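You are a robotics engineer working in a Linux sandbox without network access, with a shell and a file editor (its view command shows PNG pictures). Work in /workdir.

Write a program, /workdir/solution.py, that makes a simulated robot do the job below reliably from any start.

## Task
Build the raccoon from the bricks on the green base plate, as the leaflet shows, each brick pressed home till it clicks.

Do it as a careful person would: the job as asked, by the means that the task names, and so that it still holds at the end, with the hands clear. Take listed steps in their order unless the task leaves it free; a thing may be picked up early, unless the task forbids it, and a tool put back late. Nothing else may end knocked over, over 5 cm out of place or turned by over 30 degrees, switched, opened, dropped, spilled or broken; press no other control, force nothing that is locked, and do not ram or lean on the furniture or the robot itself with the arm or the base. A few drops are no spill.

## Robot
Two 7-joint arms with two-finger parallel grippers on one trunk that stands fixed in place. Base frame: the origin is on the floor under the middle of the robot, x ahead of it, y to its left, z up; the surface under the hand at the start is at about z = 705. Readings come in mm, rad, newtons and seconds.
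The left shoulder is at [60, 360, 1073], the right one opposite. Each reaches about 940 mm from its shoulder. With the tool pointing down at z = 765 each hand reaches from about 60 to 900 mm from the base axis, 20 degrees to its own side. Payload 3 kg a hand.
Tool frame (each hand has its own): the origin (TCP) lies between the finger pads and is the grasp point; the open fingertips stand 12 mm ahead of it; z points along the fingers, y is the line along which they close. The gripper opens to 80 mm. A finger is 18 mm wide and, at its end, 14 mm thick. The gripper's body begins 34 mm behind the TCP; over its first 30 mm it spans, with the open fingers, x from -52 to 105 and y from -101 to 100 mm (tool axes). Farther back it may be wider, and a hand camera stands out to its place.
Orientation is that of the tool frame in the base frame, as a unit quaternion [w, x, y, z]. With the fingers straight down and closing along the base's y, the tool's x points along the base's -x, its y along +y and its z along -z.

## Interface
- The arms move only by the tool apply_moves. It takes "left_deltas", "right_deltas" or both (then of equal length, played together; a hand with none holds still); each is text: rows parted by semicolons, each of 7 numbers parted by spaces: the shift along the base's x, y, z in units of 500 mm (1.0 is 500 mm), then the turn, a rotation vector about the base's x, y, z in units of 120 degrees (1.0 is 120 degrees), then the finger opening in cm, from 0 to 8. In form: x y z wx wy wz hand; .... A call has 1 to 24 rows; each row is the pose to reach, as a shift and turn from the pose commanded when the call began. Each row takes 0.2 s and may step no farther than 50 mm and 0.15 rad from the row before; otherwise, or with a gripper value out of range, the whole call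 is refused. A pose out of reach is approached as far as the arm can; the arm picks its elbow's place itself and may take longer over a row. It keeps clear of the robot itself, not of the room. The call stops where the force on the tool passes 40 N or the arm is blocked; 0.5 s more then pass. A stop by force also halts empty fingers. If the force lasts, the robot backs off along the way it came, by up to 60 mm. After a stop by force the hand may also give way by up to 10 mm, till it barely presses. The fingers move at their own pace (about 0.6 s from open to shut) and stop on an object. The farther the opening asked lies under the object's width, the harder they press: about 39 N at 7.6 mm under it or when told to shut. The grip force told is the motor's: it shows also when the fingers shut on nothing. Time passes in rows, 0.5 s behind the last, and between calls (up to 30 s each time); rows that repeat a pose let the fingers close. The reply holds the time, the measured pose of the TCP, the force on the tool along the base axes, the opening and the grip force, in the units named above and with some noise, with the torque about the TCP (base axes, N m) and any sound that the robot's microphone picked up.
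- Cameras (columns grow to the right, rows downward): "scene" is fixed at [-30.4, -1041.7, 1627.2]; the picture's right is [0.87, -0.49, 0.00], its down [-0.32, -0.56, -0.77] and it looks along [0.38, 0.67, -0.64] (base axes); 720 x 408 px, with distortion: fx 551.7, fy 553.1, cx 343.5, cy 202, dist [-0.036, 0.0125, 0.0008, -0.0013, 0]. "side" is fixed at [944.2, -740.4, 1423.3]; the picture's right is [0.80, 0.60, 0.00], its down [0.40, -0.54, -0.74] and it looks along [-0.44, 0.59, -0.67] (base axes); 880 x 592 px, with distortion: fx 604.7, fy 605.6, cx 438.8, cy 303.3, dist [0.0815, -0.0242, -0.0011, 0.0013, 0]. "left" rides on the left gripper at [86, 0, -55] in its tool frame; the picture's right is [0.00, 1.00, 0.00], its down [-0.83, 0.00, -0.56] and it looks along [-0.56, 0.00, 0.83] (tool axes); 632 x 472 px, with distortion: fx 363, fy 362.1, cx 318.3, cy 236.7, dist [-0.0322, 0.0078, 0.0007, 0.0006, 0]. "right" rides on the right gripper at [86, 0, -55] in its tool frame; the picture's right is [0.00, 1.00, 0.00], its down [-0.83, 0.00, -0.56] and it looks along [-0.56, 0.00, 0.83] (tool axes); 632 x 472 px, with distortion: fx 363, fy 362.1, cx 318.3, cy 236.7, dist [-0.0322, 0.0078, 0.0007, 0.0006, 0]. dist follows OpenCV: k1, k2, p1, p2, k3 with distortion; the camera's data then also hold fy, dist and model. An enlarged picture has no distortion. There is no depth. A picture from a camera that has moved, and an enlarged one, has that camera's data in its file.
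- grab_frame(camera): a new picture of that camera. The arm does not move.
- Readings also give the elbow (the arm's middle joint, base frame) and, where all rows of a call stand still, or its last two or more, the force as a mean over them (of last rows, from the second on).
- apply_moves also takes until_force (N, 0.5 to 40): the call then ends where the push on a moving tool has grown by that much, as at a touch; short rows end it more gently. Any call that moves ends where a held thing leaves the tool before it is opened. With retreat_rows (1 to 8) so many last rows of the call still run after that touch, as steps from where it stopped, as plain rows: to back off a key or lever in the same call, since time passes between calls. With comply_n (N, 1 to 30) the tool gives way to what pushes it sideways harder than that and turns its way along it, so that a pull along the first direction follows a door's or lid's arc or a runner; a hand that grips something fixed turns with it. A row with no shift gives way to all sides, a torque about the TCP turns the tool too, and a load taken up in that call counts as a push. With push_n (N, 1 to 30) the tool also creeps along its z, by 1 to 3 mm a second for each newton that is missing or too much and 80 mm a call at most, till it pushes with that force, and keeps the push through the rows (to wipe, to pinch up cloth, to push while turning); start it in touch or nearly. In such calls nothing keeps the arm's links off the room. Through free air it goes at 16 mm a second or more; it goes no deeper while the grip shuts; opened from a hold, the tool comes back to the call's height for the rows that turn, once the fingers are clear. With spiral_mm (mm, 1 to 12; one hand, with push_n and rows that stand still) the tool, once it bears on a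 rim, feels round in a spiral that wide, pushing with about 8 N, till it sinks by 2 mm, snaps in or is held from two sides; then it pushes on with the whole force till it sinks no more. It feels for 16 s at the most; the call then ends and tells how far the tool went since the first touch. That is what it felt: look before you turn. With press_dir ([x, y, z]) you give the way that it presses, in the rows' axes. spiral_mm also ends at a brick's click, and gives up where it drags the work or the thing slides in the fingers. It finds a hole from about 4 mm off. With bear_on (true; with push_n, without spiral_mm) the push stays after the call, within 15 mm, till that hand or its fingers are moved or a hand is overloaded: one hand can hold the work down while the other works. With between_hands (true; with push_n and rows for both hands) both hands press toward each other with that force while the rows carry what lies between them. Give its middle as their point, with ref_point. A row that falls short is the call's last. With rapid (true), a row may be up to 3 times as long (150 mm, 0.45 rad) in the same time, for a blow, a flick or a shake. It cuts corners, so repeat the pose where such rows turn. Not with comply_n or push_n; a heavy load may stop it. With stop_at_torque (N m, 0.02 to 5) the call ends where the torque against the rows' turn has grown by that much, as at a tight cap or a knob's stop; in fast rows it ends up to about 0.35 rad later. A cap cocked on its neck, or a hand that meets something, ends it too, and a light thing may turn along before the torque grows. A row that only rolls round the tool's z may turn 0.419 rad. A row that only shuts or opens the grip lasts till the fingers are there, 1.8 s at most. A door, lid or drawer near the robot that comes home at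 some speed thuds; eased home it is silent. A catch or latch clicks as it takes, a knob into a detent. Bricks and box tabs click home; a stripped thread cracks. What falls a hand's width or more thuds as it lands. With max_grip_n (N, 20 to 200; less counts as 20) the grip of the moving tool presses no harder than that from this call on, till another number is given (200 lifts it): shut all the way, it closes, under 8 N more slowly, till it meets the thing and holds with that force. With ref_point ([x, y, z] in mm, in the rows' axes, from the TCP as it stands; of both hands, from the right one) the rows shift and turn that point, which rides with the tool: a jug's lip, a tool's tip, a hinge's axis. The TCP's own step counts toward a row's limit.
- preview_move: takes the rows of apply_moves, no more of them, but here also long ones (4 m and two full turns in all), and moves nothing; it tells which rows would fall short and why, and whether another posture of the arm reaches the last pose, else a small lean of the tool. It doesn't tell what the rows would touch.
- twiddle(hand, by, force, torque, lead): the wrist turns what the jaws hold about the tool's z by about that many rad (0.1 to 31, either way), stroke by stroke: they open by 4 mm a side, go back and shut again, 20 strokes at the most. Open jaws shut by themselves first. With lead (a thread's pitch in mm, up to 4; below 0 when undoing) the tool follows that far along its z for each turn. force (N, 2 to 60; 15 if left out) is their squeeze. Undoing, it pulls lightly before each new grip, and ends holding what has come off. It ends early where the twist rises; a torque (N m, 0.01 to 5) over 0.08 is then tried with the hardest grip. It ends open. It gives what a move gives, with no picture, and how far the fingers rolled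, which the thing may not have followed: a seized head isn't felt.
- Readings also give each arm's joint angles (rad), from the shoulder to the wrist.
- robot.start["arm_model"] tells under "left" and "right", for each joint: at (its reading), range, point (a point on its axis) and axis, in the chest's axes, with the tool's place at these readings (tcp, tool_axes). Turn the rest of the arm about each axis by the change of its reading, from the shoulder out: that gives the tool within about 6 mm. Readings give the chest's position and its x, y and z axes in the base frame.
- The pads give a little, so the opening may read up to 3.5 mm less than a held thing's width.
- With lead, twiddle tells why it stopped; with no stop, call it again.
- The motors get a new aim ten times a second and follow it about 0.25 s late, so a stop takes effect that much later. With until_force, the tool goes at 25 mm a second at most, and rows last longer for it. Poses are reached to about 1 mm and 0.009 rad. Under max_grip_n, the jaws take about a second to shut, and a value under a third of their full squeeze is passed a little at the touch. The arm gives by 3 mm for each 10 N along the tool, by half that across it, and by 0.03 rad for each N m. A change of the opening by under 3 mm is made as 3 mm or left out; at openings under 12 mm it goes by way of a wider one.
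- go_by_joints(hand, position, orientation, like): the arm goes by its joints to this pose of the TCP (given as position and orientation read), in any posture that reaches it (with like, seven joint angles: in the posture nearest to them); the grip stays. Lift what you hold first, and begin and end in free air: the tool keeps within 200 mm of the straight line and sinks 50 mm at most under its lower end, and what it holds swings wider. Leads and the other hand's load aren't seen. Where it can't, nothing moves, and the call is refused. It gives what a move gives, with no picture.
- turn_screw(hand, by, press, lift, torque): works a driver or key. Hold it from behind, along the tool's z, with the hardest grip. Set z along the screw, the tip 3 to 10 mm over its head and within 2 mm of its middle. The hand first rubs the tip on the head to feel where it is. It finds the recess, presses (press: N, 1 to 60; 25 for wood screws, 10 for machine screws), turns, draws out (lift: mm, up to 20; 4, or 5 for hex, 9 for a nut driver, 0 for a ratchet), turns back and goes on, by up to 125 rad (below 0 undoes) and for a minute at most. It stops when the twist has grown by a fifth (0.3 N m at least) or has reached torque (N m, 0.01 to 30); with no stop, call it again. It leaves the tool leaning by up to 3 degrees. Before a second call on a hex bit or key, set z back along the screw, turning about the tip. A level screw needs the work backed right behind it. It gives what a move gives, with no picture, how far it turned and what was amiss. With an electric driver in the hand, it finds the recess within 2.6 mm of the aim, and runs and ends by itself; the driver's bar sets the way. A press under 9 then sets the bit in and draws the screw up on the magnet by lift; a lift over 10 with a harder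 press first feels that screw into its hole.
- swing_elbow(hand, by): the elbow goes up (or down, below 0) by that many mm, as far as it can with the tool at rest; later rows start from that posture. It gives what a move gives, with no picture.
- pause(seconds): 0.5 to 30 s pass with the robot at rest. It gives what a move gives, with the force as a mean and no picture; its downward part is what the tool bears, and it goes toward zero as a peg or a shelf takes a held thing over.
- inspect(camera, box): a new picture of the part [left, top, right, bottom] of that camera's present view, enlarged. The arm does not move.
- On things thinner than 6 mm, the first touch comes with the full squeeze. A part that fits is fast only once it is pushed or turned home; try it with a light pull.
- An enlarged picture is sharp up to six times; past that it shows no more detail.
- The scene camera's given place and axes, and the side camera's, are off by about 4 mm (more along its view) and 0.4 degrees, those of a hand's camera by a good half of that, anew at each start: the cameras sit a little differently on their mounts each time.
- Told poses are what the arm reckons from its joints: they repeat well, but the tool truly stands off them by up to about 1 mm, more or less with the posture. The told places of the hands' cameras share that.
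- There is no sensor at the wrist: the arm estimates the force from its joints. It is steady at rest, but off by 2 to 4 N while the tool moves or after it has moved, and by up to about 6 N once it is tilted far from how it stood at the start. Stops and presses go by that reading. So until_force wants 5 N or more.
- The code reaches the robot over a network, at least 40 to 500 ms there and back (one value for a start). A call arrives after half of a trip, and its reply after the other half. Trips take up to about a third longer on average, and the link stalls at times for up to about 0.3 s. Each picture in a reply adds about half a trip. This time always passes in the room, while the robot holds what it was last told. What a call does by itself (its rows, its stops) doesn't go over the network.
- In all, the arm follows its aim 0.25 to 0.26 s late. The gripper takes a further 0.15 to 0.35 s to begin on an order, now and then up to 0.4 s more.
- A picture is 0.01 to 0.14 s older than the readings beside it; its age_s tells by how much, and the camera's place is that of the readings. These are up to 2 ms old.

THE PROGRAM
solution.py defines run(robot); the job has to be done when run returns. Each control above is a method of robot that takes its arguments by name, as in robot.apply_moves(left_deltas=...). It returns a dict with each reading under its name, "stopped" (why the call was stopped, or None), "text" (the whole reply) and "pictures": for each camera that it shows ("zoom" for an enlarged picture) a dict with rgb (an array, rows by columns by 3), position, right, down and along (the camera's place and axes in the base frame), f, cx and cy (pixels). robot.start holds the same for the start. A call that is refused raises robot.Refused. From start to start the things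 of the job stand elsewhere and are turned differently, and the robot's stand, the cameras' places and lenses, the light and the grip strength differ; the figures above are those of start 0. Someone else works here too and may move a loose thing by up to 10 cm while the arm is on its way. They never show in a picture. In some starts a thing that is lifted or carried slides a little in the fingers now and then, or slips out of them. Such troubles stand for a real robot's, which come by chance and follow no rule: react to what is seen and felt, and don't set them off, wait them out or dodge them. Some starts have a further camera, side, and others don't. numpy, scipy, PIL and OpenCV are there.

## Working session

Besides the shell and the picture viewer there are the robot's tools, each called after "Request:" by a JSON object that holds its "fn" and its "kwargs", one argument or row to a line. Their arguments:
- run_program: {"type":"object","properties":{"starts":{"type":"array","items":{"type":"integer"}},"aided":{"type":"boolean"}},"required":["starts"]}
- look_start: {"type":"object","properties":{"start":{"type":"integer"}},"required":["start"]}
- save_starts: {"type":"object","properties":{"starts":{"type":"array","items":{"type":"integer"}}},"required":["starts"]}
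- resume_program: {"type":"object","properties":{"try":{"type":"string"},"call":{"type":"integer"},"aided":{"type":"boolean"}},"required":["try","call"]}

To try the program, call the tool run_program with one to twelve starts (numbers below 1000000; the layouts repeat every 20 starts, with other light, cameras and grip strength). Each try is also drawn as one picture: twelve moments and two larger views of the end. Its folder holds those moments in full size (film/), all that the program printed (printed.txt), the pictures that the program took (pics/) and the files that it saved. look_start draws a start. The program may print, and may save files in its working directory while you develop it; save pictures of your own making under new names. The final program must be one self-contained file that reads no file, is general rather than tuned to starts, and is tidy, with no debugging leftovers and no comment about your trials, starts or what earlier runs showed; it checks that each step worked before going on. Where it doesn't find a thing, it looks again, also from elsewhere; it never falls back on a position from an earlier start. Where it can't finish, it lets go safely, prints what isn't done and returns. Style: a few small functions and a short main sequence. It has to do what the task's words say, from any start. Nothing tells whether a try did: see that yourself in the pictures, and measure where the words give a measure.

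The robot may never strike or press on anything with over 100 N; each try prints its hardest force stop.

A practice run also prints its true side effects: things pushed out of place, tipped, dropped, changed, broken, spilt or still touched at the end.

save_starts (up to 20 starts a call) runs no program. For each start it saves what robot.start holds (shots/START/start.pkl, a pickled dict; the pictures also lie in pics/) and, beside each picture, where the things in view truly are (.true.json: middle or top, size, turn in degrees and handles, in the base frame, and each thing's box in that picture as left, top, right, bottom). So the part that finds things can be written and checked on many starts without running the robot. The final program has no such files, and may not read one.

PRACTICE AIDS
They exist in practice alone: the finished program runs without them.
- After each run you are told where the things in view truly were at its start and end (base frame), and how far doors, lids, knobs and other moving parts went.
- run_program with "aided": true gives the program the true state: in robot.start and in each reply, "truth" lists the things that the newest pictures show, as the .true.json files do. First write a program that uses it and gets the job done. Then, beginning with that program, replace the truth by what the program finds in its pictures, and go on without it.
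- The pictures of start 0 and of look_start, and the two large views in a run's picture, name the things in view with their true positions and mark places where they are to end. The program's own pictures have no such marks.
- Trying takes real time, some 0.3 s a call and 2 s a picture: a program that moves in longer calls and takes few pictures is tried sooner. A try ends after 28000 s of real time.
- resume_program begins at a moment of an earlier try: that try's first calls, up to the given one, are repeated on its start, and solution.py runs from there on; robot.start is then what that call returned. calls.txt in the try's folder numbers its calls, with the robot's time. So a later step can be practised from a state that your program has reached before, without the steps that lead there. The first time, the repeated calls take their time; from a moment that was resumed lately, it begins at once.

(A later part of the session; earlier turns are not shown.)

```bash
cd /workdir && cat src/40_site.py src/50_build.py dev/debug.py dev/build.py
```

```text
# ---------------------------------------------------------------- the plate and the loose bricks

Step = namedtuple("Step", "colour kind pose")
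TABLE_GUESS = 705.0

# The leaflet's bricks in its order: colour, kind, layer, place in studs from the plate's middle, turn in degrees.
RACCOON = [Step(colour, kind, shift([x * PITCH, y * PITCH, PLATE_HEIGHT + layer * HEIGHT]) @ turn(Z * np.radians(yaw)))
           for colour, kind, layer, x, y, yaw in [
               ("black", "2x3", 0, -3, -0.5, 90), ("black", "2x3", 0, 1, -0.5, 90), ("black", "2x2", 0, 3, 0, 0),
               ("grey", "2x6", 1, -1, 0, 0), ("white", "2x2", 1, 3, 0, 0),
               ("grey", "slope", 2, -3, 0, 0), ("white", "2x2", 2, -1, 0, 0),
               ("grey", "slope", 2, 1, 0, 180), ("black", "slope", 2, 3, 0, 0),
               ("white", "2x4", 3, -1, 0, 0),
               ("black", "2x6", 4, -1, 0, 0),
               ("grey", "2x4", 5, -1, 0, 0), ("black", "slope", 6, -2, 0, 180), ("black", "slope", 6, 0, 0, 0)]]


class Setback(Exception):
    """A step that went wrong and may be tried again."""


class Site:
    """What is known of the table: the plate with what is built on it, and the loose bricks."""

    def __init__(self):
        self.pose, self.built, self.loose, self.todo = None, [(PLATE, np.eye(4))], [], list(RACCOON)

    def table(self):
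        return TABLE_GUESS if self.pose is None else self.pose[2, 3]

    def parts(self):
        return [] if self.pose is None else [(shape, self.pose @ place) for shape, place in self.built]

    def safe_height(self):
        """The height at which a hand passes over everything with a brick."""
        return self.table() + max(100, self.built[-1][1][2, 3] + HEIGHT + 55)

    def suitable(self, step):
        """The loose bricks that suit a step. Where all of a kind are known, their order of shade tells the colours."""
        same = sorted((brick for brick in self.loose if brick.kind == step.kind), key=lambda brick: brick.shade)
        colours = sorted((other.colour for other in self.todo if other.kind == step.kind), key=SHADES.get)
        if len(same) != len(colours):
            colours = [min(colours, key=lambda colour: abs(SHADES[colour] - brick.shade)) for brick in same]
        return [brick for brick, colour in zip(same, colours) if colour == step.colour]


def at_height(pose, z):
    return shift(Z * (z - pose[2, 3])) @ pose


def corners(parts, margin):
    points = np.vstack([apply(pose, shape.corners) for shape, pose in parts])
    return (points[:, None] + margin * np.vstack([np.eye(3), -np.eye(3)])).reshape(-1, 3)


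def route(start, goal, height):
    """Waypoints that lead up, across at a height or above it, and down."""
    return [at_height(pose, max(height, pose[2, 3])) for pose in (start, goal)] + [goal]


def travel(hand, site, goal, grip=None):
    return hand.move(*route(hand.aim, goal, site.safe_height()), grip=grip)


def make_way(hand, site):
    """Takes a hand up and out to its own side."""
    middle = 0 if site.pose is None else site.pose[1, 3]
    goal = shift([420, middle + hand.side * 430, site.table() + 290])
    if norm((goal - hand.pose)[:3, 3]) > 40:
        travel(hand, site, goal)


def overlook(hand, site, x, y, distance=430):
    """Brings the camera above a spot, looking down as steeply as the arm's reach allows."""
    for lean in (0.6, 0.3, 0, -0.3):
        goal = hand.facing(np.array([x, y, site.table()]), distance, hand.side * hand.bearing([x, y, 0]) / 2, lean)
        goal = at_height(goal, max(goal[2, 3], site.safe_height()))
        if hand.can_reach(*route(hand.aim, goal, site.safe_height())):
            break
    travel(hand, site, goal)


def plate_guesses(view, z):
    """Poses for light green patches of about the plate's size, with its long side running to the right."""
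    lime = cv2.morphologyEx(np.uint8(colour_masks(view)[1]), cv2.MORPH_OPEN, np.ones((3, 3)))
    count, labels = cv2.connectedComponents(cv2.dilate(lime, np.ones((25, 25))))
    for label in range(1, count):
        points = view.on_level(np.argwhere((labels == label) & (lime > 0))[:, ::-1], z + PLATE_HEIGHT)
        middle, sides, angle = cv2.minAreaRect(np.float32(points[:, :2]))
        if np.allclose(sorted(sides), PLATE.size[1::-1], rtol=0.25):
            yield shift([*middle, z]) @ turn(Z * (np.radians(angle + 90 * (sides[0] < sides[1])) % np.pi - np.pi))


def fit_plate(hand, site, guesses, reach):
    """Looks at the plate with what is built on it. Gives the picture and the fit, which is None if it is not there."""
    covers = hand.covers()
    view = hand.look(corners([(shape, guesses[0] @ place) for shape, place in site.built], reach + 6))
    fit = locate(view, [(site.built, guess) for guess in guesses], reach, [5, 5, 5, 0.02, 0.02, 0.05], covers)
    plate, *bricks = [(shape, fit.pose @ place) for shape, place in site.built]
    scale = view.scale(fit.pose[:3, 3])
    free = ~outline_mask(view, bricks + covers, 5 * scale)
    lime = colour_masks(view)[1] & free
    inside, near, far = (outline_mask(view, [plate], grow * scale) for grow in (0, 4, 16))
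    stray = (lime & far & ~near).sum() / max(1, (free & far & ~near).sum())
    DEBUG("plate q %.2f stray %.3f filled %.2f" % (fit.quality, stray, (lime & inside).sum() / max(1, (free & inside).sum())), to_six(fit.pose)) if fit.quality < 0.75 or stray > 0.02 else 0
    SNAP("plate", view, [plate] + bricks, covers)
    return view, fit if fit.quality > GOOD_FIT and stray < 0.08 else None


def find_plate(hand, site):
    """Searches the table for the plate, beginning where it was last seen."""
    spots = [(450, 0), (400, -150), (400, 150), (550, -250), (550, 250)]
    for x, y in spots if site.pose is None else [site.pose[:2, 3], *spots]:
        overlook(hand, site, x, y)
        for guess in plate_guesses(hand.look(), site.table()):
            overlook(hand, site, *guess[:2, 3], site.safe_height() - site.table() + 160)
            yaws = np.add.outer([0, np.pi] if len(site.built) > 1 else [0], [0, -0.06, 0.06]).ravel()
            _, fit = fit_plate(hand, site, [guess @ shift(Z * z) @ turn(Z * yaw) for z in (0, -7, 7) for yaw in yaws], 15)
            if fit:
                site.pose = fit.pose
                return
    raise Setback("the base plate was not found")


def calibrate(hand, site):
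    """Finds how the hand's camera really sits, from the plate seen from four sides. Tells whether that worked."""
    seen = []
    for attitude in ((-1.2, 0, 0), (0, 0, -0.55), (0.5, -0.2, 0), (1.9, 0, 0)):
        travel(hand, site, hand.facing(site.pose[:3, 3], 190, *attitude))
        view, fit = fit_plate(hand, site, [shift(Z * z) @ site.pose for z in (0, -4, 4, -8, 8, -12, 12)], 11)
        if fit:
            seen.append((view.told, inv(view.pose) @ fit.pose))

    def plate(values):
        return shift(site.pose[:3, 3] + values[6:9]) @ turn(Z * (heading(site.pose) + values[9]))

    def misses(values):
        error = from_six(values[:6])
        return np.concatenate([values[:6] / [3, 3, 5, 0.005, 0.005, 0.005]]
                              + [to_six(inv(plate(values)) @ told @ error @ local) / np.repeat([0.25, 0.002], 3)
                                 for told, local in seen])

    result = least_squares(misses, np.zeros(10), x_scale=[1, 1, 1, 0.01, 0.01, 0.01, 1, 1, 1, 0.01])
    DEBUG("calibrate", hand.name, len(seen), result.x, "worst %.1f" % abs(result.fun).max())
    if len(seen) < 4 or abs(result.fun).max() > 6:
        return False
    hand.mount_error, site.pose = from_six(result.x[:6]), plate(result.x)
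    return True


def survey(hand, site, x, y):
    """Looks down on a part of the table and notes the bricks that lie there."""
    overlook(hand, site, x, y)
    wide = hand.look()
    scale = wide.scale(np.array([x, y, site.table()]))
    hidden = outline_mask(wide, site.parts() + hand.covers(), 7 * scale)
    site.loose = [brick for brick in site.loose if not wide.shows(brick.pose[:3, 3], 40)
                  or hidden[tuple(np.int32(wide.project(brick.pose[:3, 3]))[::-1])]]
    plain = colour_masks(wide)[0] & ~hidden
    _, labels, stats, _ = cv2.connectedComponentsWithStats(np.uint8(plain))
    depth = cv2.distanceTransform(np.uint8(plain & (stats[labels, cv2.CC_STAT_AREA] < 9000 * scale ** 2)), cv2.DIST_L2, 3)
    SNAP("wide", wide, [], [], depth > 0)
    while depth.max() > 7 * scale:
        row, column = np.unravel_index(depth.argmax(), depth.shape)
        spot = wide.on_level([column, row], site.table() + 18) - 14 * Z
        patch = wide.on_level(np.argwhere(labels == labels[row, column])[:, ::-1], site.table() + 18)
        radius = min(norm(patch - spot, axis=1).max() + 15, 90)
        brick = recognise(hand.look(spot + radius * np.array([X, Y, -X, -Y])), spot, hand.covers())
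        cv2.circle(depth, (int(column), int(row)), int(20 * scale), 0, -1)
        if brick:
            depth[outline_mask(wide, [(SHAPES[brick.kind], brick.pose)], 7 * scale)] = 0
            site.loose = [other for other in site.loose if norm((other.pose - brick.pose)[:3, 3]) > 25] + [brick]
            CHECK("brick", brick)
# ---------------------------------------------------------------- building

GRIP_HEIGHT, GRIP_OPENING = 20.5, 42.0
Plan = namedtuple("Plan", "cost hand brick grip seat")


def strain(hand, pose):
    """How awkward a pose is for an arm."""
    reach = norm((pose[:3, 3] - hand.shoulder)[:2])
    return (hand.wrist(pose) / 2) ** 4 + ((reach - 450) / 250) ** 4


def plans(hands, site, step):
    """Every way to take a brick for a step and set it in its place, with a cost."""
    seat = site.pose @ step.pose
    twins = {"slope": 1, "2x2": 4}.get(step.kind, 2)
    built = np.vstack([apply(pose, shape.edges.points) for shape, pose in site.parts()])
    for brick in site.suitable(step):
        others = [apply(other.pose, SHAPES[other.kind].edges.points) for other in site.loose if other is not brick]
        points = np.vstack([built, *others])
        points = points[norm(points[:, :2] - brick.pose[:2, 3], axis=1) < 150]
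        for twin, flip, along in product(range(twins), (0, np.pi), (0, -3, 3, -6, 6)):
            grip = shift([along + 3 * (step.kind == "slope"), 0, GRIP_HEIGHT]) @ turn(Z * flip)
            pose = brick.pose @ turn(Z * 2 * np.pi * twin / twins)
            room = min(clearance(pose @ grip, GRIP_OPENING, points), clearance(seat @ grip, 32, built))
            for hand in hands:
                cost = max(0, 3 - room) * 4 + abs(along) / 2 + strain(hand, pose @ grip) + strain(hand, seat @ grip)
                yield Plan(cost, hand, brick, inv(brick.pose) @ pose @ grip, grip)


def choose(hands, site, step):
    for plan in sorted(plans(hands, site, step), key=lambda plan: plan.cost)[:24]:
        for hand in hands:
            if hand is not plan.hand:
                make_way(hand, site)
        take, put = plan.brick.pose @ plan.grip, site.pose @ step.pose @ plan.seat
        height = site.safe_height()
        if plan.hand.can_reach(*route(plan.hand.aim, take, height), *route(take, put, height)):
            DEBUG("plan", step.colour, step.kind, plan.hand.name, "cost %.1f" % plan.cost, plan.grip[:3, 3], "wrist", np.degrees([plan.hand.wrist(take), plan.hand.wrist(put)]))
            return plan
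    raise Setback(f"no {step.colour} {step.kind} brick is in reach")


def sight_load(hand):
    """Measures how the brick sits between the fingers."""
    shape = hand.load[0][0]
    view = hand.look(corners([(shape, hand.pose @ hand.held())], 9))
    for tilts, drops in (([0], [0]), (np.arange(-0.5, 0.51, 0.07), (-6, -3, 0, 3))):
        guesses = [([(shape, np.eye(4))], hand.pose @ shift(Z * drop) @ turn(Y * tilt) @ hand.held())
                   for tilt in tilts for drop in drops]
        fit = locate(view, guesses, 8, [4, 2, 4, 0.005, 0.1, 0.005], hand.fingers(), tries=6)
        DEBUG("load q %.2f" % fit.quality, "moved", to_six(inv(hand.pose @ hand.held()) @ fit.pose) * DEG) if fit.quality < 0.75 or norm(to_six(inv(hand.pose @ hand.held()) @ fit.pose) * DEG) > 1.5 else 0
        if fit.quality > GOOD_FIT + 0.1:
            break
    SNAP("load", view, [(shape, fit.pose)], hand.fingers())
    if fit.quality < GOOD_FIT:
        raise Setback("the brick is not seen in the fingers")
    hand.load = [(shape, inv(view.pose) @ fit.pose)]


def sight_both(hand, site, step, reach):
    """Measures the held brick and the model. Gives how the brick stands off its seat."""
    sight_load(hand)
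    _, fit = fit_plate(hand, site, [site.pose], reach)
    if not fit:
        raise Setback("the plate is no longer where it was seen")
    DEBUG("  plate moved", to_six(inv(site.pose) @ fit.pose) * DEG) if norm(to_six(inv(site.pose) @ fit.pose) * DEG) > 2.5 else 0
    site.pose = fit.pose
    return to_six(inv(site.pose @ step.pose) @ hand.pose @ hand.held())


def take(site, plan):
    hand, shape = plan.hand, SHAPES[plan.brick.kind]
    site.loose = [brick for brick in site.loose if brick is not plan.brick]
    site.mislaid = plan.brick.pose
    travel(hand, site, shift(Z * 50) @ plan.brick.pose @ plan.grip, grip=GRIP_OPENING)
    view = hand.look(corners([(shape, plan.brick.pose)], 14))
    fit = locate(view, [([(shape, np.eye(4))], plan.brick.pose)], 7, [5, 5, 3, 0.003, 0.003, 0.1], hand.covers())
    DEBUG("hover q %.2f" % fit.quality, to_six(inv(plan.brick.pose) @ fit.pose) * DEG, "z %.1f" % fit.pose[2, 3])
    SNAP("hover", view, [(shape, fit.pose)], hand.covers())
    if fit.quality < GOOD_FIT:
        raise Setback("the brick is no longer where it was seen")
    goal = fit.pose @ plan.grip
    hand.move(shift(Z * 22) @ goal)
    if not hand.move(goal, until_force=12):
        raise Setback("the fingers met something beside the brick")
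    hand.move(grip=0)
    if abs(hand.opening - 31) > 2.5:
        raise Setback("the fingers missed the brick")
    hand.load = [(shape, inv(hand.camera) @ inv(plan.seat))]


def press_home(hand, site, step):
    def over(height, along=0.0, aside=0.0):
        return site.pose @ shift([aside, 0, height]) @ step.pose @ shift(X * along) @ inv(hand.held())

    travel(hand, site, over(60))
    sight_both(hand, site, step, 8)
    hand.move(over(25, 0, 3), over(11, 0, 3), over(11, 0, 3))
    sight_both(hand, site, step, 4)
    hand.move(over(6.5, 0, 2), over(6.5))
    for along in (0, 0, 0.5, -0.5, 0, 1, -1, 0):
        hand.move(over(6.5, along), over(6.5, along), pressing=True)
        hand.move(over(-1, along), over(-1, along), stride=1.5, pressing=True)
        DEBUG("  touch F", hand.force, "click", hand.clicked)
        if hand.clicked:
            break
        off = sight_both(hand, site, step, 4)
        DEBUG("  PROBE", step.colour, step.kind, along, off * DEG, "F", hand.force, "held", to_six(hand.held())[:3])
        if off[2] < 3.6:
            for depth in range(7):
                hand.move(shift(-Z * 1.5) @ hand.aim, pressing=True)
                DEBUG("  press F", hand.force, "click", hand.clicked)
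                if hand.clicked or hand.stopped:
                    break
            break
    clicked = hand.clicked
    DEBUG("  SEATED", step.colour, step.kind, clicked, sight_both(hand, site, step, 4) * DEG, "held", to_six(hand.held())[:3])
    hand.move(hand.pose, pressing=True)
    hand.move(grip=GRIP_OPENING)
    hand.load = []
    hand.move(shift(Z * 70) @ hand.aim)
    site.built.append((SHAPES[step.kind], step.pose))
    site.todo.pop(0)
    view, fit = fit_plate(hand, site, [site.pose], 8)
    if fit:
        site.pose = fit.pose
        *rest, brick = site.parts()
        motion, quality, _ = align(view, [brick], brick[1], [3, 3, 3, 0.05, 0.05, 0.05], rest + hand.covers(), 2)
        DEBUG("  VERIFY q %.2f" % quality, to_six(inv(brick[1]) @ motion @ brick[1]) * DEG)
    if not clicked:
        raise SystemExit("no click")


def add_brick(hands, site):
    step = site.todo[0]
    for attempt in range(3):
        try:
            CHECK("save")
            plan = choose(hands, site, step)
            take(site, plan)
            press_home(plan.hand, site, step)
            return
        except Setback as setback:
            print("Setback:", setback)
            if plan.hand.load and plan.hand.opening > 20:
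                raise
            plan.hand.load = []
            plan.hand.move(grip=GRIP_OPENING)
            survey(plan.hand, site, *site.mislaid[:2, 3])
    raise Setback("too many setbacks")


def run(robot):
    hands, site = [Hand(robot, "left"), Hand(robot, "right")], Site()
    CHECK("start", robot, hands, site)
    try:
        make_way(hands[1], site)
        find_plate(hands[0], site)
        for hand in hands:
            calibrate(hand, site)
            survey(hand, site, 470, site.pose[1, 3] + hand.side * 300)
            make_way(hand, site)
        while site.todo:
            add_brick(hands, site)
    except (Setback, SystemExit) as setback:
        print("Not done:", setback)
    CHECK("end", robot, site)
# ================= development only
import os, time, pickle
np.set_printoptions(precision=2, suppress=True, linewidth=220)
_S = dict(n=0, t=0.0, truth=None, robot=None, reply=None)
_VERBOSE = 2


def DEBUG(*args):
    with open("log.txt", "a") as f:
        print("[%5.1f]" % _S["t"], *args, file=f)


def SNAP(tag, view, parts, covers=(), mask=None):
    _S["n"] += 1
    im = np.ascontiguousarray((255 * (view.rgb[..., ::-1] / 255) ** .65).astype("uint8"))
    if mask is not None:
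        im[mask] = im[mask] // 2 + np.uint8([127, 0, 127])
    if parts:
        e = visible_edges(view, parts, covers)
        if len(e.points):
            _, _, q = match_edges(view, e, max(.9, .25 * view.scale(e.points.mean(0))))
            for p, qq in zip(view.project(e.points), q):
                cv2.circle(im, tuple(int(v * 16) for v in p), 14, (0, 255, 255) if qq > .4 else (0, 0, 255), -1, cv2.LINE_AA, 4)
    cv2.putText(im, "%d %s t=%.0f" % (_S["n"], tag, _S["t"]), (5, 25), 0, .8, (255, 0, 0), 2)
    cv2.imwrite("s%03d_%s.jpg" % (_S["n"], tag), im, [cv2.IMWRITE_JPEG_QUALITY, 80])


def _spy(robot):
    for name in ("apply_moves", "inspect", "preview_move", "pause", "go_by_joints"):
        def wrapped(_f=getattr(robot, name), **kw):
            r = _f(**kw)
            _S["t"] = r.get("time", _S["t"]); _S["reply"] = r; _S["calls"] = _S.get("calls", 0) + 1
            if r.get("truth"): _S["truth"] = r["truth"]
            return r
        try:
            setattr(robot, name, wrapped)
        except Exception as e:
            print("cannot wrap", name, e)


def CHECK(what, *a):
    if what == "start":
        _spy(a[0]); _S["truth0"] = a[0].start.get("truth"); _S["t0"] = time.time(); _S["hands"], _S["site"] = a[1:3]
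    elif what == "save":
        hands, site = _S["hands"], _S["site"]
        name = {id(v): k for k, v in SHAPES.items()}
        d = dict(calls=_S.get("calls", 0), hands=[dict(aim=h.aim, grip=h.grip, load=[(name[id(s)], p) for s, p in h.load], camera=h.camera, mount_error=h.mount_error,
                 first=dict(position=h.lens.told[:3, 3], right=h.lens.told[:3, 0], down=h.lens.told[:3, 1], along=h.lens.told[:3, 2], f=h.lens.f, cx=h.lens.centre[0], cy=h.lens.centre[1], size=h.lens.size)) for h in hands],
                 pose=site.pose, done=len(RACCOON) - len(site.todo), loose=[tuple(b) for b in site.loose])
        pickle.dump(d, open("state_%d.pkl" % d["calls"], "wb"))
    elif what == "experiment":
        if "experiment" in globals(): experiment(*a)
    elif what == "move":
        hand, goal, miss, arrived, options = a
        r = _S["reply"] or {}
        if not arrived or r.get("stopped") or r.get("heard") not in (None, "click"):
            extra = [l for l in r.get("text", "").split("\n") if not l.startswith(("left_", "right_", "chest", "time", "truth", "left joints", "right joints")) and len(l) < 400]
            DEBUG("  move #%d" % _S.get("calls", 0), hand.name, "goal", goal[:3, 3], "miss", miss * [1, 1, 1, 57.3, 57.3, 57.3], "F", hand.force, "op", hand.opening, options, extra)
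    elif what == "brick":
        b = a[0]
        T = [t for t in _S["truth0"] or [] if "brick" in t["name"]]
        if T:
            t = min(T, key=lambda t: norm(np.array(t["centre"][:2]) - b.pose[:2, 3]))
            DEBUG("   ", b.kind, "shade %.2f" % b.shade, "<->", t["name"], b.pose[:3, 3] - [*t["centre"][:2], t["foot_top_z"][0]])
    elif what == "end":
        DEBUG("END todo", len(a[1].todo), "calls", _S.get("calls"), "real %.0f" % (time.time() - _S["t0"]), "cpu %.0f" % time.process_time())


def _restore(robot, blob):
    import base64
    d = pickle.loads(base64.b64decode(blob))
    hands = []
    for name, h in zip(("left", "right"), d["hands"]):
        hand = Hand.__new__(Hand)
        hand.robot, hand.name, hand.side = robot, name, 1 if name == "left" else -1
        hand.shoulder = np.array([60, 360 * hand.side, 1073.])
        hand.read(robot.start)
        hand.aim, hand.grip, hand.camera, hand.mount_error = h["aim"], h["grip"], h["camera"], h["mount_error"]
        hand.load = [(SHAPES[k], p) for k, p in h["load"]]
        hand.lens = View(dict(h["first"], rgb=np.zeros((*h["first"]["size"][::-1], 3))))
        hands.append(hand)
    site = Site()
    site.pose = d["pose"]; site.loose = [Brick(*b) for b in d["loose"]]
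    site.built += [(SHAPES[s.kind], s.pose) for s in RACCOON[:d["done"]]]; site.todo = list(RACCOON[d["done"]:])
    CHECK("start", robot, hands, site); _S["calls"] = d["calls"]
    return hands, site


DEG = np.array([1, 1, 1, 57.3, 57.3, 57.3])
import sys,glob,re
mode=sys.argv[1] if len(sys.argv)>1 else 'dev'
src='\n\n'.join(open(f).read().strip('\n')+'\n' for f in sorted(glob.glob('/workdir/src/*.py')))
if mode=='final':
    src=''.join(l for l in src.splitlines(True) if not re.match(r'\s*(DEBUG|SNAP|CHECK)\(',l))
    assert 'DEBUG' not in src and 'SNAP' not in src
else:
    src+='\n\n'+open('/workdir/dev/debug.py').read()
    if len(sys.argv)>2: src+='\n\n'+open(sys.argv[2]).read()
if len(sys.argv)>3:
    import base64; src+='\n\nBLOB = %r\n'%base64.b64encode(open(sys.argv[3],'rb').read())
open('/workdir/solution.py','w').write(src)
compile(src,'solution.py','exec'); print(mode,len(src.splitlines()),'lines; longest',max(len(l) for l in src.splitlines()))
```

```bash
cd /workdir && cat dev/vt.py dev/t10.py dev/t11.py dev/e4.py dev/seated.py; ls runs runs/013_start0 | head -80; cat runs/013_start0/printed.txt | tail -60
```

```text
import sys,glob,pickle,json,time
for f in sorted(glob.glob('/workdir/src/[12]*.py')): exec(open(f).read())
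np.set_printoptions(precision=2,suppress=True,linewidth=200)
def undist(p):
    if 'dist' not in p: return p
    K=np.array([[p['f'],0,p['cx']],[0,p['fy'],p['cy']],[0,0,1]]); K2=K.copy(); K2[1,1]=p['f']
    m=cv2.initUndistortRectifyMap(K,np.array(p['dist'],float),None,K2,(632,472),cv2.CV_32FC1)
    return dict(p,rgb=cv2.remap(p['rgb'],*m,cv2.INTER_CUBIC,borderMode=cv2.BORDER_REPLICATE))
def loadpic(f):
    p=json.load(open(f[:-4]+'.json')); p['rgb']=cv2.imread(f)[...,::-1]; return undist(p)
def truth(s):
    T={}
    for f in glob.glob(f'/workdir/shots/{s%20}/pics/*.true.json'):
        for t in json.load(open(f))['things']: T[(t['name'],tuple(t['centre']))]=t
    return list(T.values())
def kind(t):
    n=t['name']
    return 'slope' if 'sloped' in n else '2x%d'%dict(two=2,three=3,four=4,six=6)[n.split()[1].split('-')[2]]
def tpose(t): return shift([*t['centre'][:2],t['foot_top_z'][0]])@turn(Z*np.radians(t['yaw']))
def draw(view,parts,covers=(),k=2,crop=None,size=None):
    im=np.ascontiguousarray((255*(view.rgb[...,::-1]/255)**.65).astype('uint8')); im=cv2.resize(im,None,fx=k,fy=k,interpolation=cv2.INTER_CUBIC)
    e=visible_edges(view,parts,covers)
    if len(e.points)==0: return im if size is None else cv2.resize(im,size)
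    px=(view.project(e.points)+.5)*k-.5
    _,_,q=match_edges(view,e,max(.9,.25*view.scale(e.points.mean(0))))
    for p,qq in zip(px,q): cv2.circle(im,tuple(int(v*16) for v in p),20,(0,255,255) if qq>.4 else (0,0,255),-1,cv2.LINE_AA,4)
    if crop:
        c=(px.min(0)+px.max(0))/2; r=np.ptp(px,axis=0).max()/2+crop
        im=cv2.getRectSubPix(im,(int(2*r),int(2*r)),tuple(c))
    return im if size is None else cv2.resize(im,size,interpolation=cv2.INTER_AREA)
def grid(ims,cols,f='/workdir/dev/a.jpg'):
    ims=list(ims)
    while len(ims)%cols: ims.append(ims[0]*0)
    cv2.imwrite(f,np.vstack([np.hstack(ims[i:i+cols]) for i in range(0,len(ims),cols)]))

LAST={}
def DEBUG(*a): pass
def SNAP(*a): pass
def CHECK(w,*a): LAST[w]=a
DEG=np.array([1,1,1,57.3,57.3,57.3])
exec(open('/workdir/dev/vt.py').read())
for f in ('30_hand','40_site'): exec(open(f'/workdir/src/{f}.py').read())
D=pickle.load(open('dev/seated.pkl','rb'))
obs=[];poses=[]
for j,d in enumerate(D):
    k=d['k']; st=RACCOON[k]; S=SHAPES[st.kind]; built=[(PLATE,np.eye(4))]+[(SHAPES[s.kind],s.pose) for s in RACCOON[:k]]
    vb=View(d['b'],d['M']); va=View(d['a'],d['M']); va.pose=vb.pose; va.eye=vb.eye
    H=vb.pose@inv(d['camera']); fing=[(FINGER,H@shift(Y*s*29)) for s in (1,-1)]
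    f=locate(vb,[(built,d['pose'])],4,[5,5,5,.02,.02,.05],fing+[(S,d['pose']@st.pose)]); P=f.pose; poses.append(P)
    g=locate(va,[([(S,np.eye(4))],P@st.pose)],3,[4,2,4,.005,.1,.005],fing)
    fl=np.sign((inv(H)@g.pose)[0,0])
    print(d['run'],st.colour,st.kind,fl,'q %.2f %.2f'%(f.quality,g.quality),to_six(inv(P@st.pose)@g.pose)*DEG*[fl,fl,1,fl,fl,1],LAST['align'][0][6:])
    allp=built+[(S,st.pose)]
    for vi,v in enumerate((va,vb)):
      for i,(sh,pl) in enumerate(allp):
        Q=g.pose if i==len(built) else P@pl
        e=visible_edges(v,[(sh,Q)],fing+[(a,P@b) for n,(a,b) in enumerate(allp) if n!=i])
        if len(e.points)<3: continue
        ac,off,q=match_edges(v,e,max(.9,.35*v.scale(Q[:3,3]))); ok=q>.45
        obs.append(dict(k=j,v=v,vi=vi,plate=i==0,slope=sh is SHAPES['slope'],pl=pl,layer=round((pl[2,3]-6)/19.2),e=moved(Edges(*(x[ok] for x in e)),inv(Q)),px=(v.project(e.points)+ac*off[:,None])[ok],ac=ac[ok],sc=v.scale(Q[:3,3])))
if len(sys.argv)>1:
  from scipy.sparse import lil_matrix
  names='b_foot b_top b_side b_holez b_rimz b_hole b_rim p_foot p_side p_holez p_rimz p_hole p_rim ridge lip layer du dv'.split(); N=len(names)
  def res(x,split=False):
    p=dict(zip(names,x)); out=[]
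    for o in obs:
        e=o['e']; pts=e.points.copy(); g=e.groups; c='p_' if o['plate'] else 'b_'; b=g==BODY
        pts[b,:2]+=np.round(e.outward[b,:2]*.7)*p[c+'side']
        pts[b&(e.outward[:,2]<-.5),2]+=p[c+'foot']
        if not o['plate']: pts[b&(e.outward[:,2]>.5),2]+=p['b_top']; pts[:,2]+=o['layer']*p['layer']
        if o['slope']:
            w=np.clip((e.points[:,0]+15.85)/16,0,1); on=b&(e.outward[:,2]>.5)&(e.points[:,0]<.4)
            pts[on,0]+=p['ridge']*w[on]; pts[on,2]+=p['lip']*(1-w[on])
        for G,n in ((HOLE,'hole'),(RIM,'rim')): pts[g==G]+=e.outward[g==G]*p[c+n]+Z*p[c+n+'z']
        P=poses[o['k']]@from_six(x[N+6*o['k']:][:6])@o['pl']
        out.append(((o['v'].project(apply(P,pts))+[p['du'],p['dv']]-o['px'])*o['ac']).sum(1)/o['sc'])
    return out if split else np.concatenate(out+[x[:N]*.02])
  x0=np.zeros(N+6*len(D)); n=[len(a) for a in res(x0,True)]; sp=lil_matrix((sum(n)+N,len(x0)),dtype=int); sp[:,:N]=1
  for o,a,b in zip(obs,np.cumsum([0]+n),np.cumsum(n)): sp[a:b,N+6*o['k']:N+6*o['k']+6]=1
  r=least_squares(res,x0,loss='soft_l1',f_scale=.08,x_scale='jac',jac_sparsity=sp,max_nfev=40)
  print({n:round(float(a),3) for n,a in zip(names,r.x)}, np.median(abs(r.fun)))
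exec(open('/workdir/dev/vt.py').read())
for f in ('30_hand','40_site'): exec(open(f'/workdir/src/{f}.py').read())
O=pickle.load(open('runs/014_start0/orbit.pkl','rb'))
allp=[(PLATE,np.eye(4))]+[(SHAPES[s.kind],s.pose) for s in RACCOON[:8]]
obs=[];poses=[];ims=[]
for j,o in enumerate(O['out']):
    T=o['pose']; v=View(dict(position=T[:3,3],right=T[:3,0],down=T[:3,1],along=T[:3,2],f=o['f'],cx=o['centre'][0],cy=o['centre'][1],rgb=o['rgb']))
    fing=[(FINGER,o['hand']@shift(Y*s*53.5)) for s in (1,-1)]
    f=locate(v,[(allp,O['pose'])],3,[5,5,5,.02,.02,.05],fing); P=f.pose; poses.append(P); print('%.2f'%f.quality,end=' ')
    for i,(sh,pl) in enumerate(allp):
        Q=P@pl; e=visible_edges(v,[(sh,Q)],fing+[(a,P@b) for n,(a,b) in enumerate(allp) if n!=i])
        if len(e.points)<3: continue
        ac,off,q=match_edges(v,e,max(.9,.45*v.scale(Q[:3,3]))); ok=q>.35
        loc=moved(e,inv(Q))
        # leave out joints between bricks
        pw=apply(pl,loc.points+loc.outward*[.6,.6,0]*1+Z*np.where(loc.outward[:,2]>.5,-.7,0)[:,None])
        for n,(a,b) in enumerate(allp):
            if n!=i and n>0:
                l=apply(inv(b),pw); ok&=~(((l@a.normals.T-a.limits).max(1)<.1)&(loc.groups==BODY))
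        if i>3: ok&=~((loc.outward[:,2]<-.5))
        obs.append(dict(k=j,v=v,plate=i==0,slope=sh is SHAPES['slope'],pl=pl,layer=round((pl[2,3]-6)/19.2),e=Edges(*(x[ok] for x in loc)),px=(v.project(e.points)+ac*off[:,None])[ok],ac=ac[ok],sc=v.scale(Q[:3,3])))
    if j in (0,2,4,6,8,10): ims.append(draw(v,[(a,P@b) for a,b in allp],fing,k=1))
grid(ims,3)
from scipy.sparse import lil_matrix
names='b_foot b_top b_side b_holez b_rimz b_hole b_rim p_foot p_side p_holez p_rimz p_hole p_rim ridge lip layer s_studx s_studz du dv'.split(); N=len(names)
def res(x,split=False):
    p=dict(zip(names,x)); out=[]
    for o in obs:
        e=o['e']; pts=e.points.copy(); g=e.groups; c='p_' if o['plate'] else 'b_'; b=g==BODY
        pts[b,:2]+=np.round(e.outward[b,:2]*.7)*p[c+'side']
        pts[b&(e.outward[:,2]<-.5),2]+=p[c+'foot']
        if not o['plate']: pts[b&(e.outward[:,2]>.5),2]+=p['b_top']; pts[:,2]+=o['layer']*p['layer']
        if o['slope']:
            w=np.clip((e.points[:,0]+15.85)/16,0,1); on=b&(e.outward[:,2]>.5)&(e.points[:,0]<.4)
            pts[on,0]+=p['ridge']*w[on]; pts[on,2]+=p['lip']*(1-w[on]); pts[~b]+=[p['s_studx'],0,p['s_studz']]
        for G,n in ((HOLE,'hole'),(RIM,'rim')): pts[g==G]+=e.outward[g==G]*p[c+n]+Z*p[c+n+'z']
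        P=poses[o['k']]@from_six(x[N+6*o['k']:][:6])@o['pl']
        out.append(((o['v'].project(apply(P,pts))-o['px'])*o['ac']).sum(1)/o['sc'])
    return out if split else np.concatenate(out+[x[:N]*.02])
x0=np.zeros(N+6*len(poses))
r=least_squares(res,x0,loss='soft_l1',f_scale=.08,x_scale='jac',max_nfev=25)
sd=np.sqrt(np.diag(inv(r.jac.T@r.jac)))*.1
print(); print([(n,round(float(a),2),round(float(b),2)) for n,a,b in zip(names,r.x,sd)], np.median(abs(r.fun)))
def run(robot):
    hands, site = _restore(robot, BLOB)
    hand = hands[1]
    hand.move(grip=80)
    out = []
    u = heading(site.pose)
    for yaw, lean, targets in ((np.pi / 2, -0.35, (-48, 16)), (np.pi / 2, 0.2, (-48, 16)), (np.pi, 0, (16,)), (0, 0, (-48,)), (0, 0.5, (-48,)), (np.pi, 0.5, (16,))):
        for t in targets:
            p = apply(site.pose, [t, 0, 55])
            goal = shift(p) @ turn(Z * (u + yaw)) @ turn(Y * lean) @ shift(-apply(hand.camera, 135 * unit(Z - 0.3 * Y)))
            if goal[2, 3] < site.table() + 95: goal = at_height(goal, site.table() + 95)
            travel(hand, site, goal)
            for r in (30, 70):
                v = hand.look(p + r * np.array([X, Y, Z, -X, -Y, -Z]))
                SNAP("orbit", v, site.parts(), hand.covers())
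                out.append(dict(told=v.told, pose=v.pose, f=v.f, centre=v.centre, rgb=np.uint8(v.rgb), hand=hand.pose))
    pickle.dump(dict(out=out, pose=site.pose), open("orbit.pkl", "wb"))
# collects (load picture, plate picture, step) of bricks that have just clicked, from run 013
exec(open('/workdir/dev/vt.py').read())
for f in ('30_hand','40_site'): exec(open(f'/workdir/src/{f}.py').read())
import re,os
D=[]
for run in ('013_start0','013_start3'):
    snaps=sorted(glob.glob(f'runs/{run}/s*_*.jpg')); zooms=sorted(glob.glob(f'runs/{run}/pics/*zoom.png')); print(len(snaps),len(zooms))
    tags=[re.search(r's\d+_(\w+)\.jpg',s).group(1) for s in snaps]
    states=sorted((pickle.load(open(f,'rb')) for f in glob.glob(f'runs/{run}/state_*.pkl')),key=lambda d:d['calls'])
    hov=[i for i,t in enumerate(tags) if t=='hover']
    hands=re.findall(r'plan \w+ \w+ (\w+)',open(f'runs/{run}/printed.txt').read())
    for k in range(8):
        i=hov[k]+7; h=states[k]['hands'][hands[k]=='right']
        D.append(dict(run=run,k=k,a=loadpic(zooms[i]),b=loadpic(zooms[i+1]),c=loadpic(zooms[i+2]),M=h['mount_error'],pose=states[k+1]['pose'],camera=h['camera']))
pickle.dump(D,open('dev/seated.pkl','wb'))
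runs:
002_start0
003_start0
004_start0
005_start0
006_start11
006_start13
006_start3
006_start8
007_start13
008_start10
008_start12
008_start15
008_start3
008_start8
009_start0
010_start0
011_start0
012_start0
013_start0
013_start3
014_start0

runs/013_start0:
calls.txt
film
film.png
pics
printed.txt
s001_plate.jpg
s002_plate.jpg
s003_plate.jpg
s004_plate.jpg
s005_plate.jpg
s006_wide.jpg
s007_recognise.jpg
s008_recognise.jpg
s009_recognise.jpg
s010_recognise.jpg
s011_recognise.jpg
s012_recognise.jpg
s013_recognise.jpg
s014_recognise.jpg
s015_recognise.jpg
s016_recognise.jpg
s017_recognise.jpg
s018_recognise.jpg
s019_recognise.jpg
s020_recognise.jpg
s021_recognise.jpg
s022_recognise.jpg
s023_recognise.jpg
s024_recognise.jpg
s025_recognise.jpg
s026_recognise.jpg
s027_recognise.jpg
s028_recognise.jpg
s029_recognise.jpg
s030_recognise.jpg
s031_recognise.jpg
s032_recognise.jpg
s033_recognise.jpg
s034_recognise.jpg
s035_recognise.jpg
s036_recognise.jpg
s037_recognise.jpg
s038_recognise.jpg
s039_recognise.jpg
s040_recognise.jpg
s041_recognise.jpg
s042_recognise.jpg
s043_recognise.jpg
s044_recognise.jpg
s045_recognise.jpg
s046_plate.jpg
s047_plate.jpg
s048_plate.jpg
s049_plate.jpg
s050_wide.jpg
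s051_recognise.jpg



























































[339.8] END todo 5 calls 326 real 508 cpu 39
```

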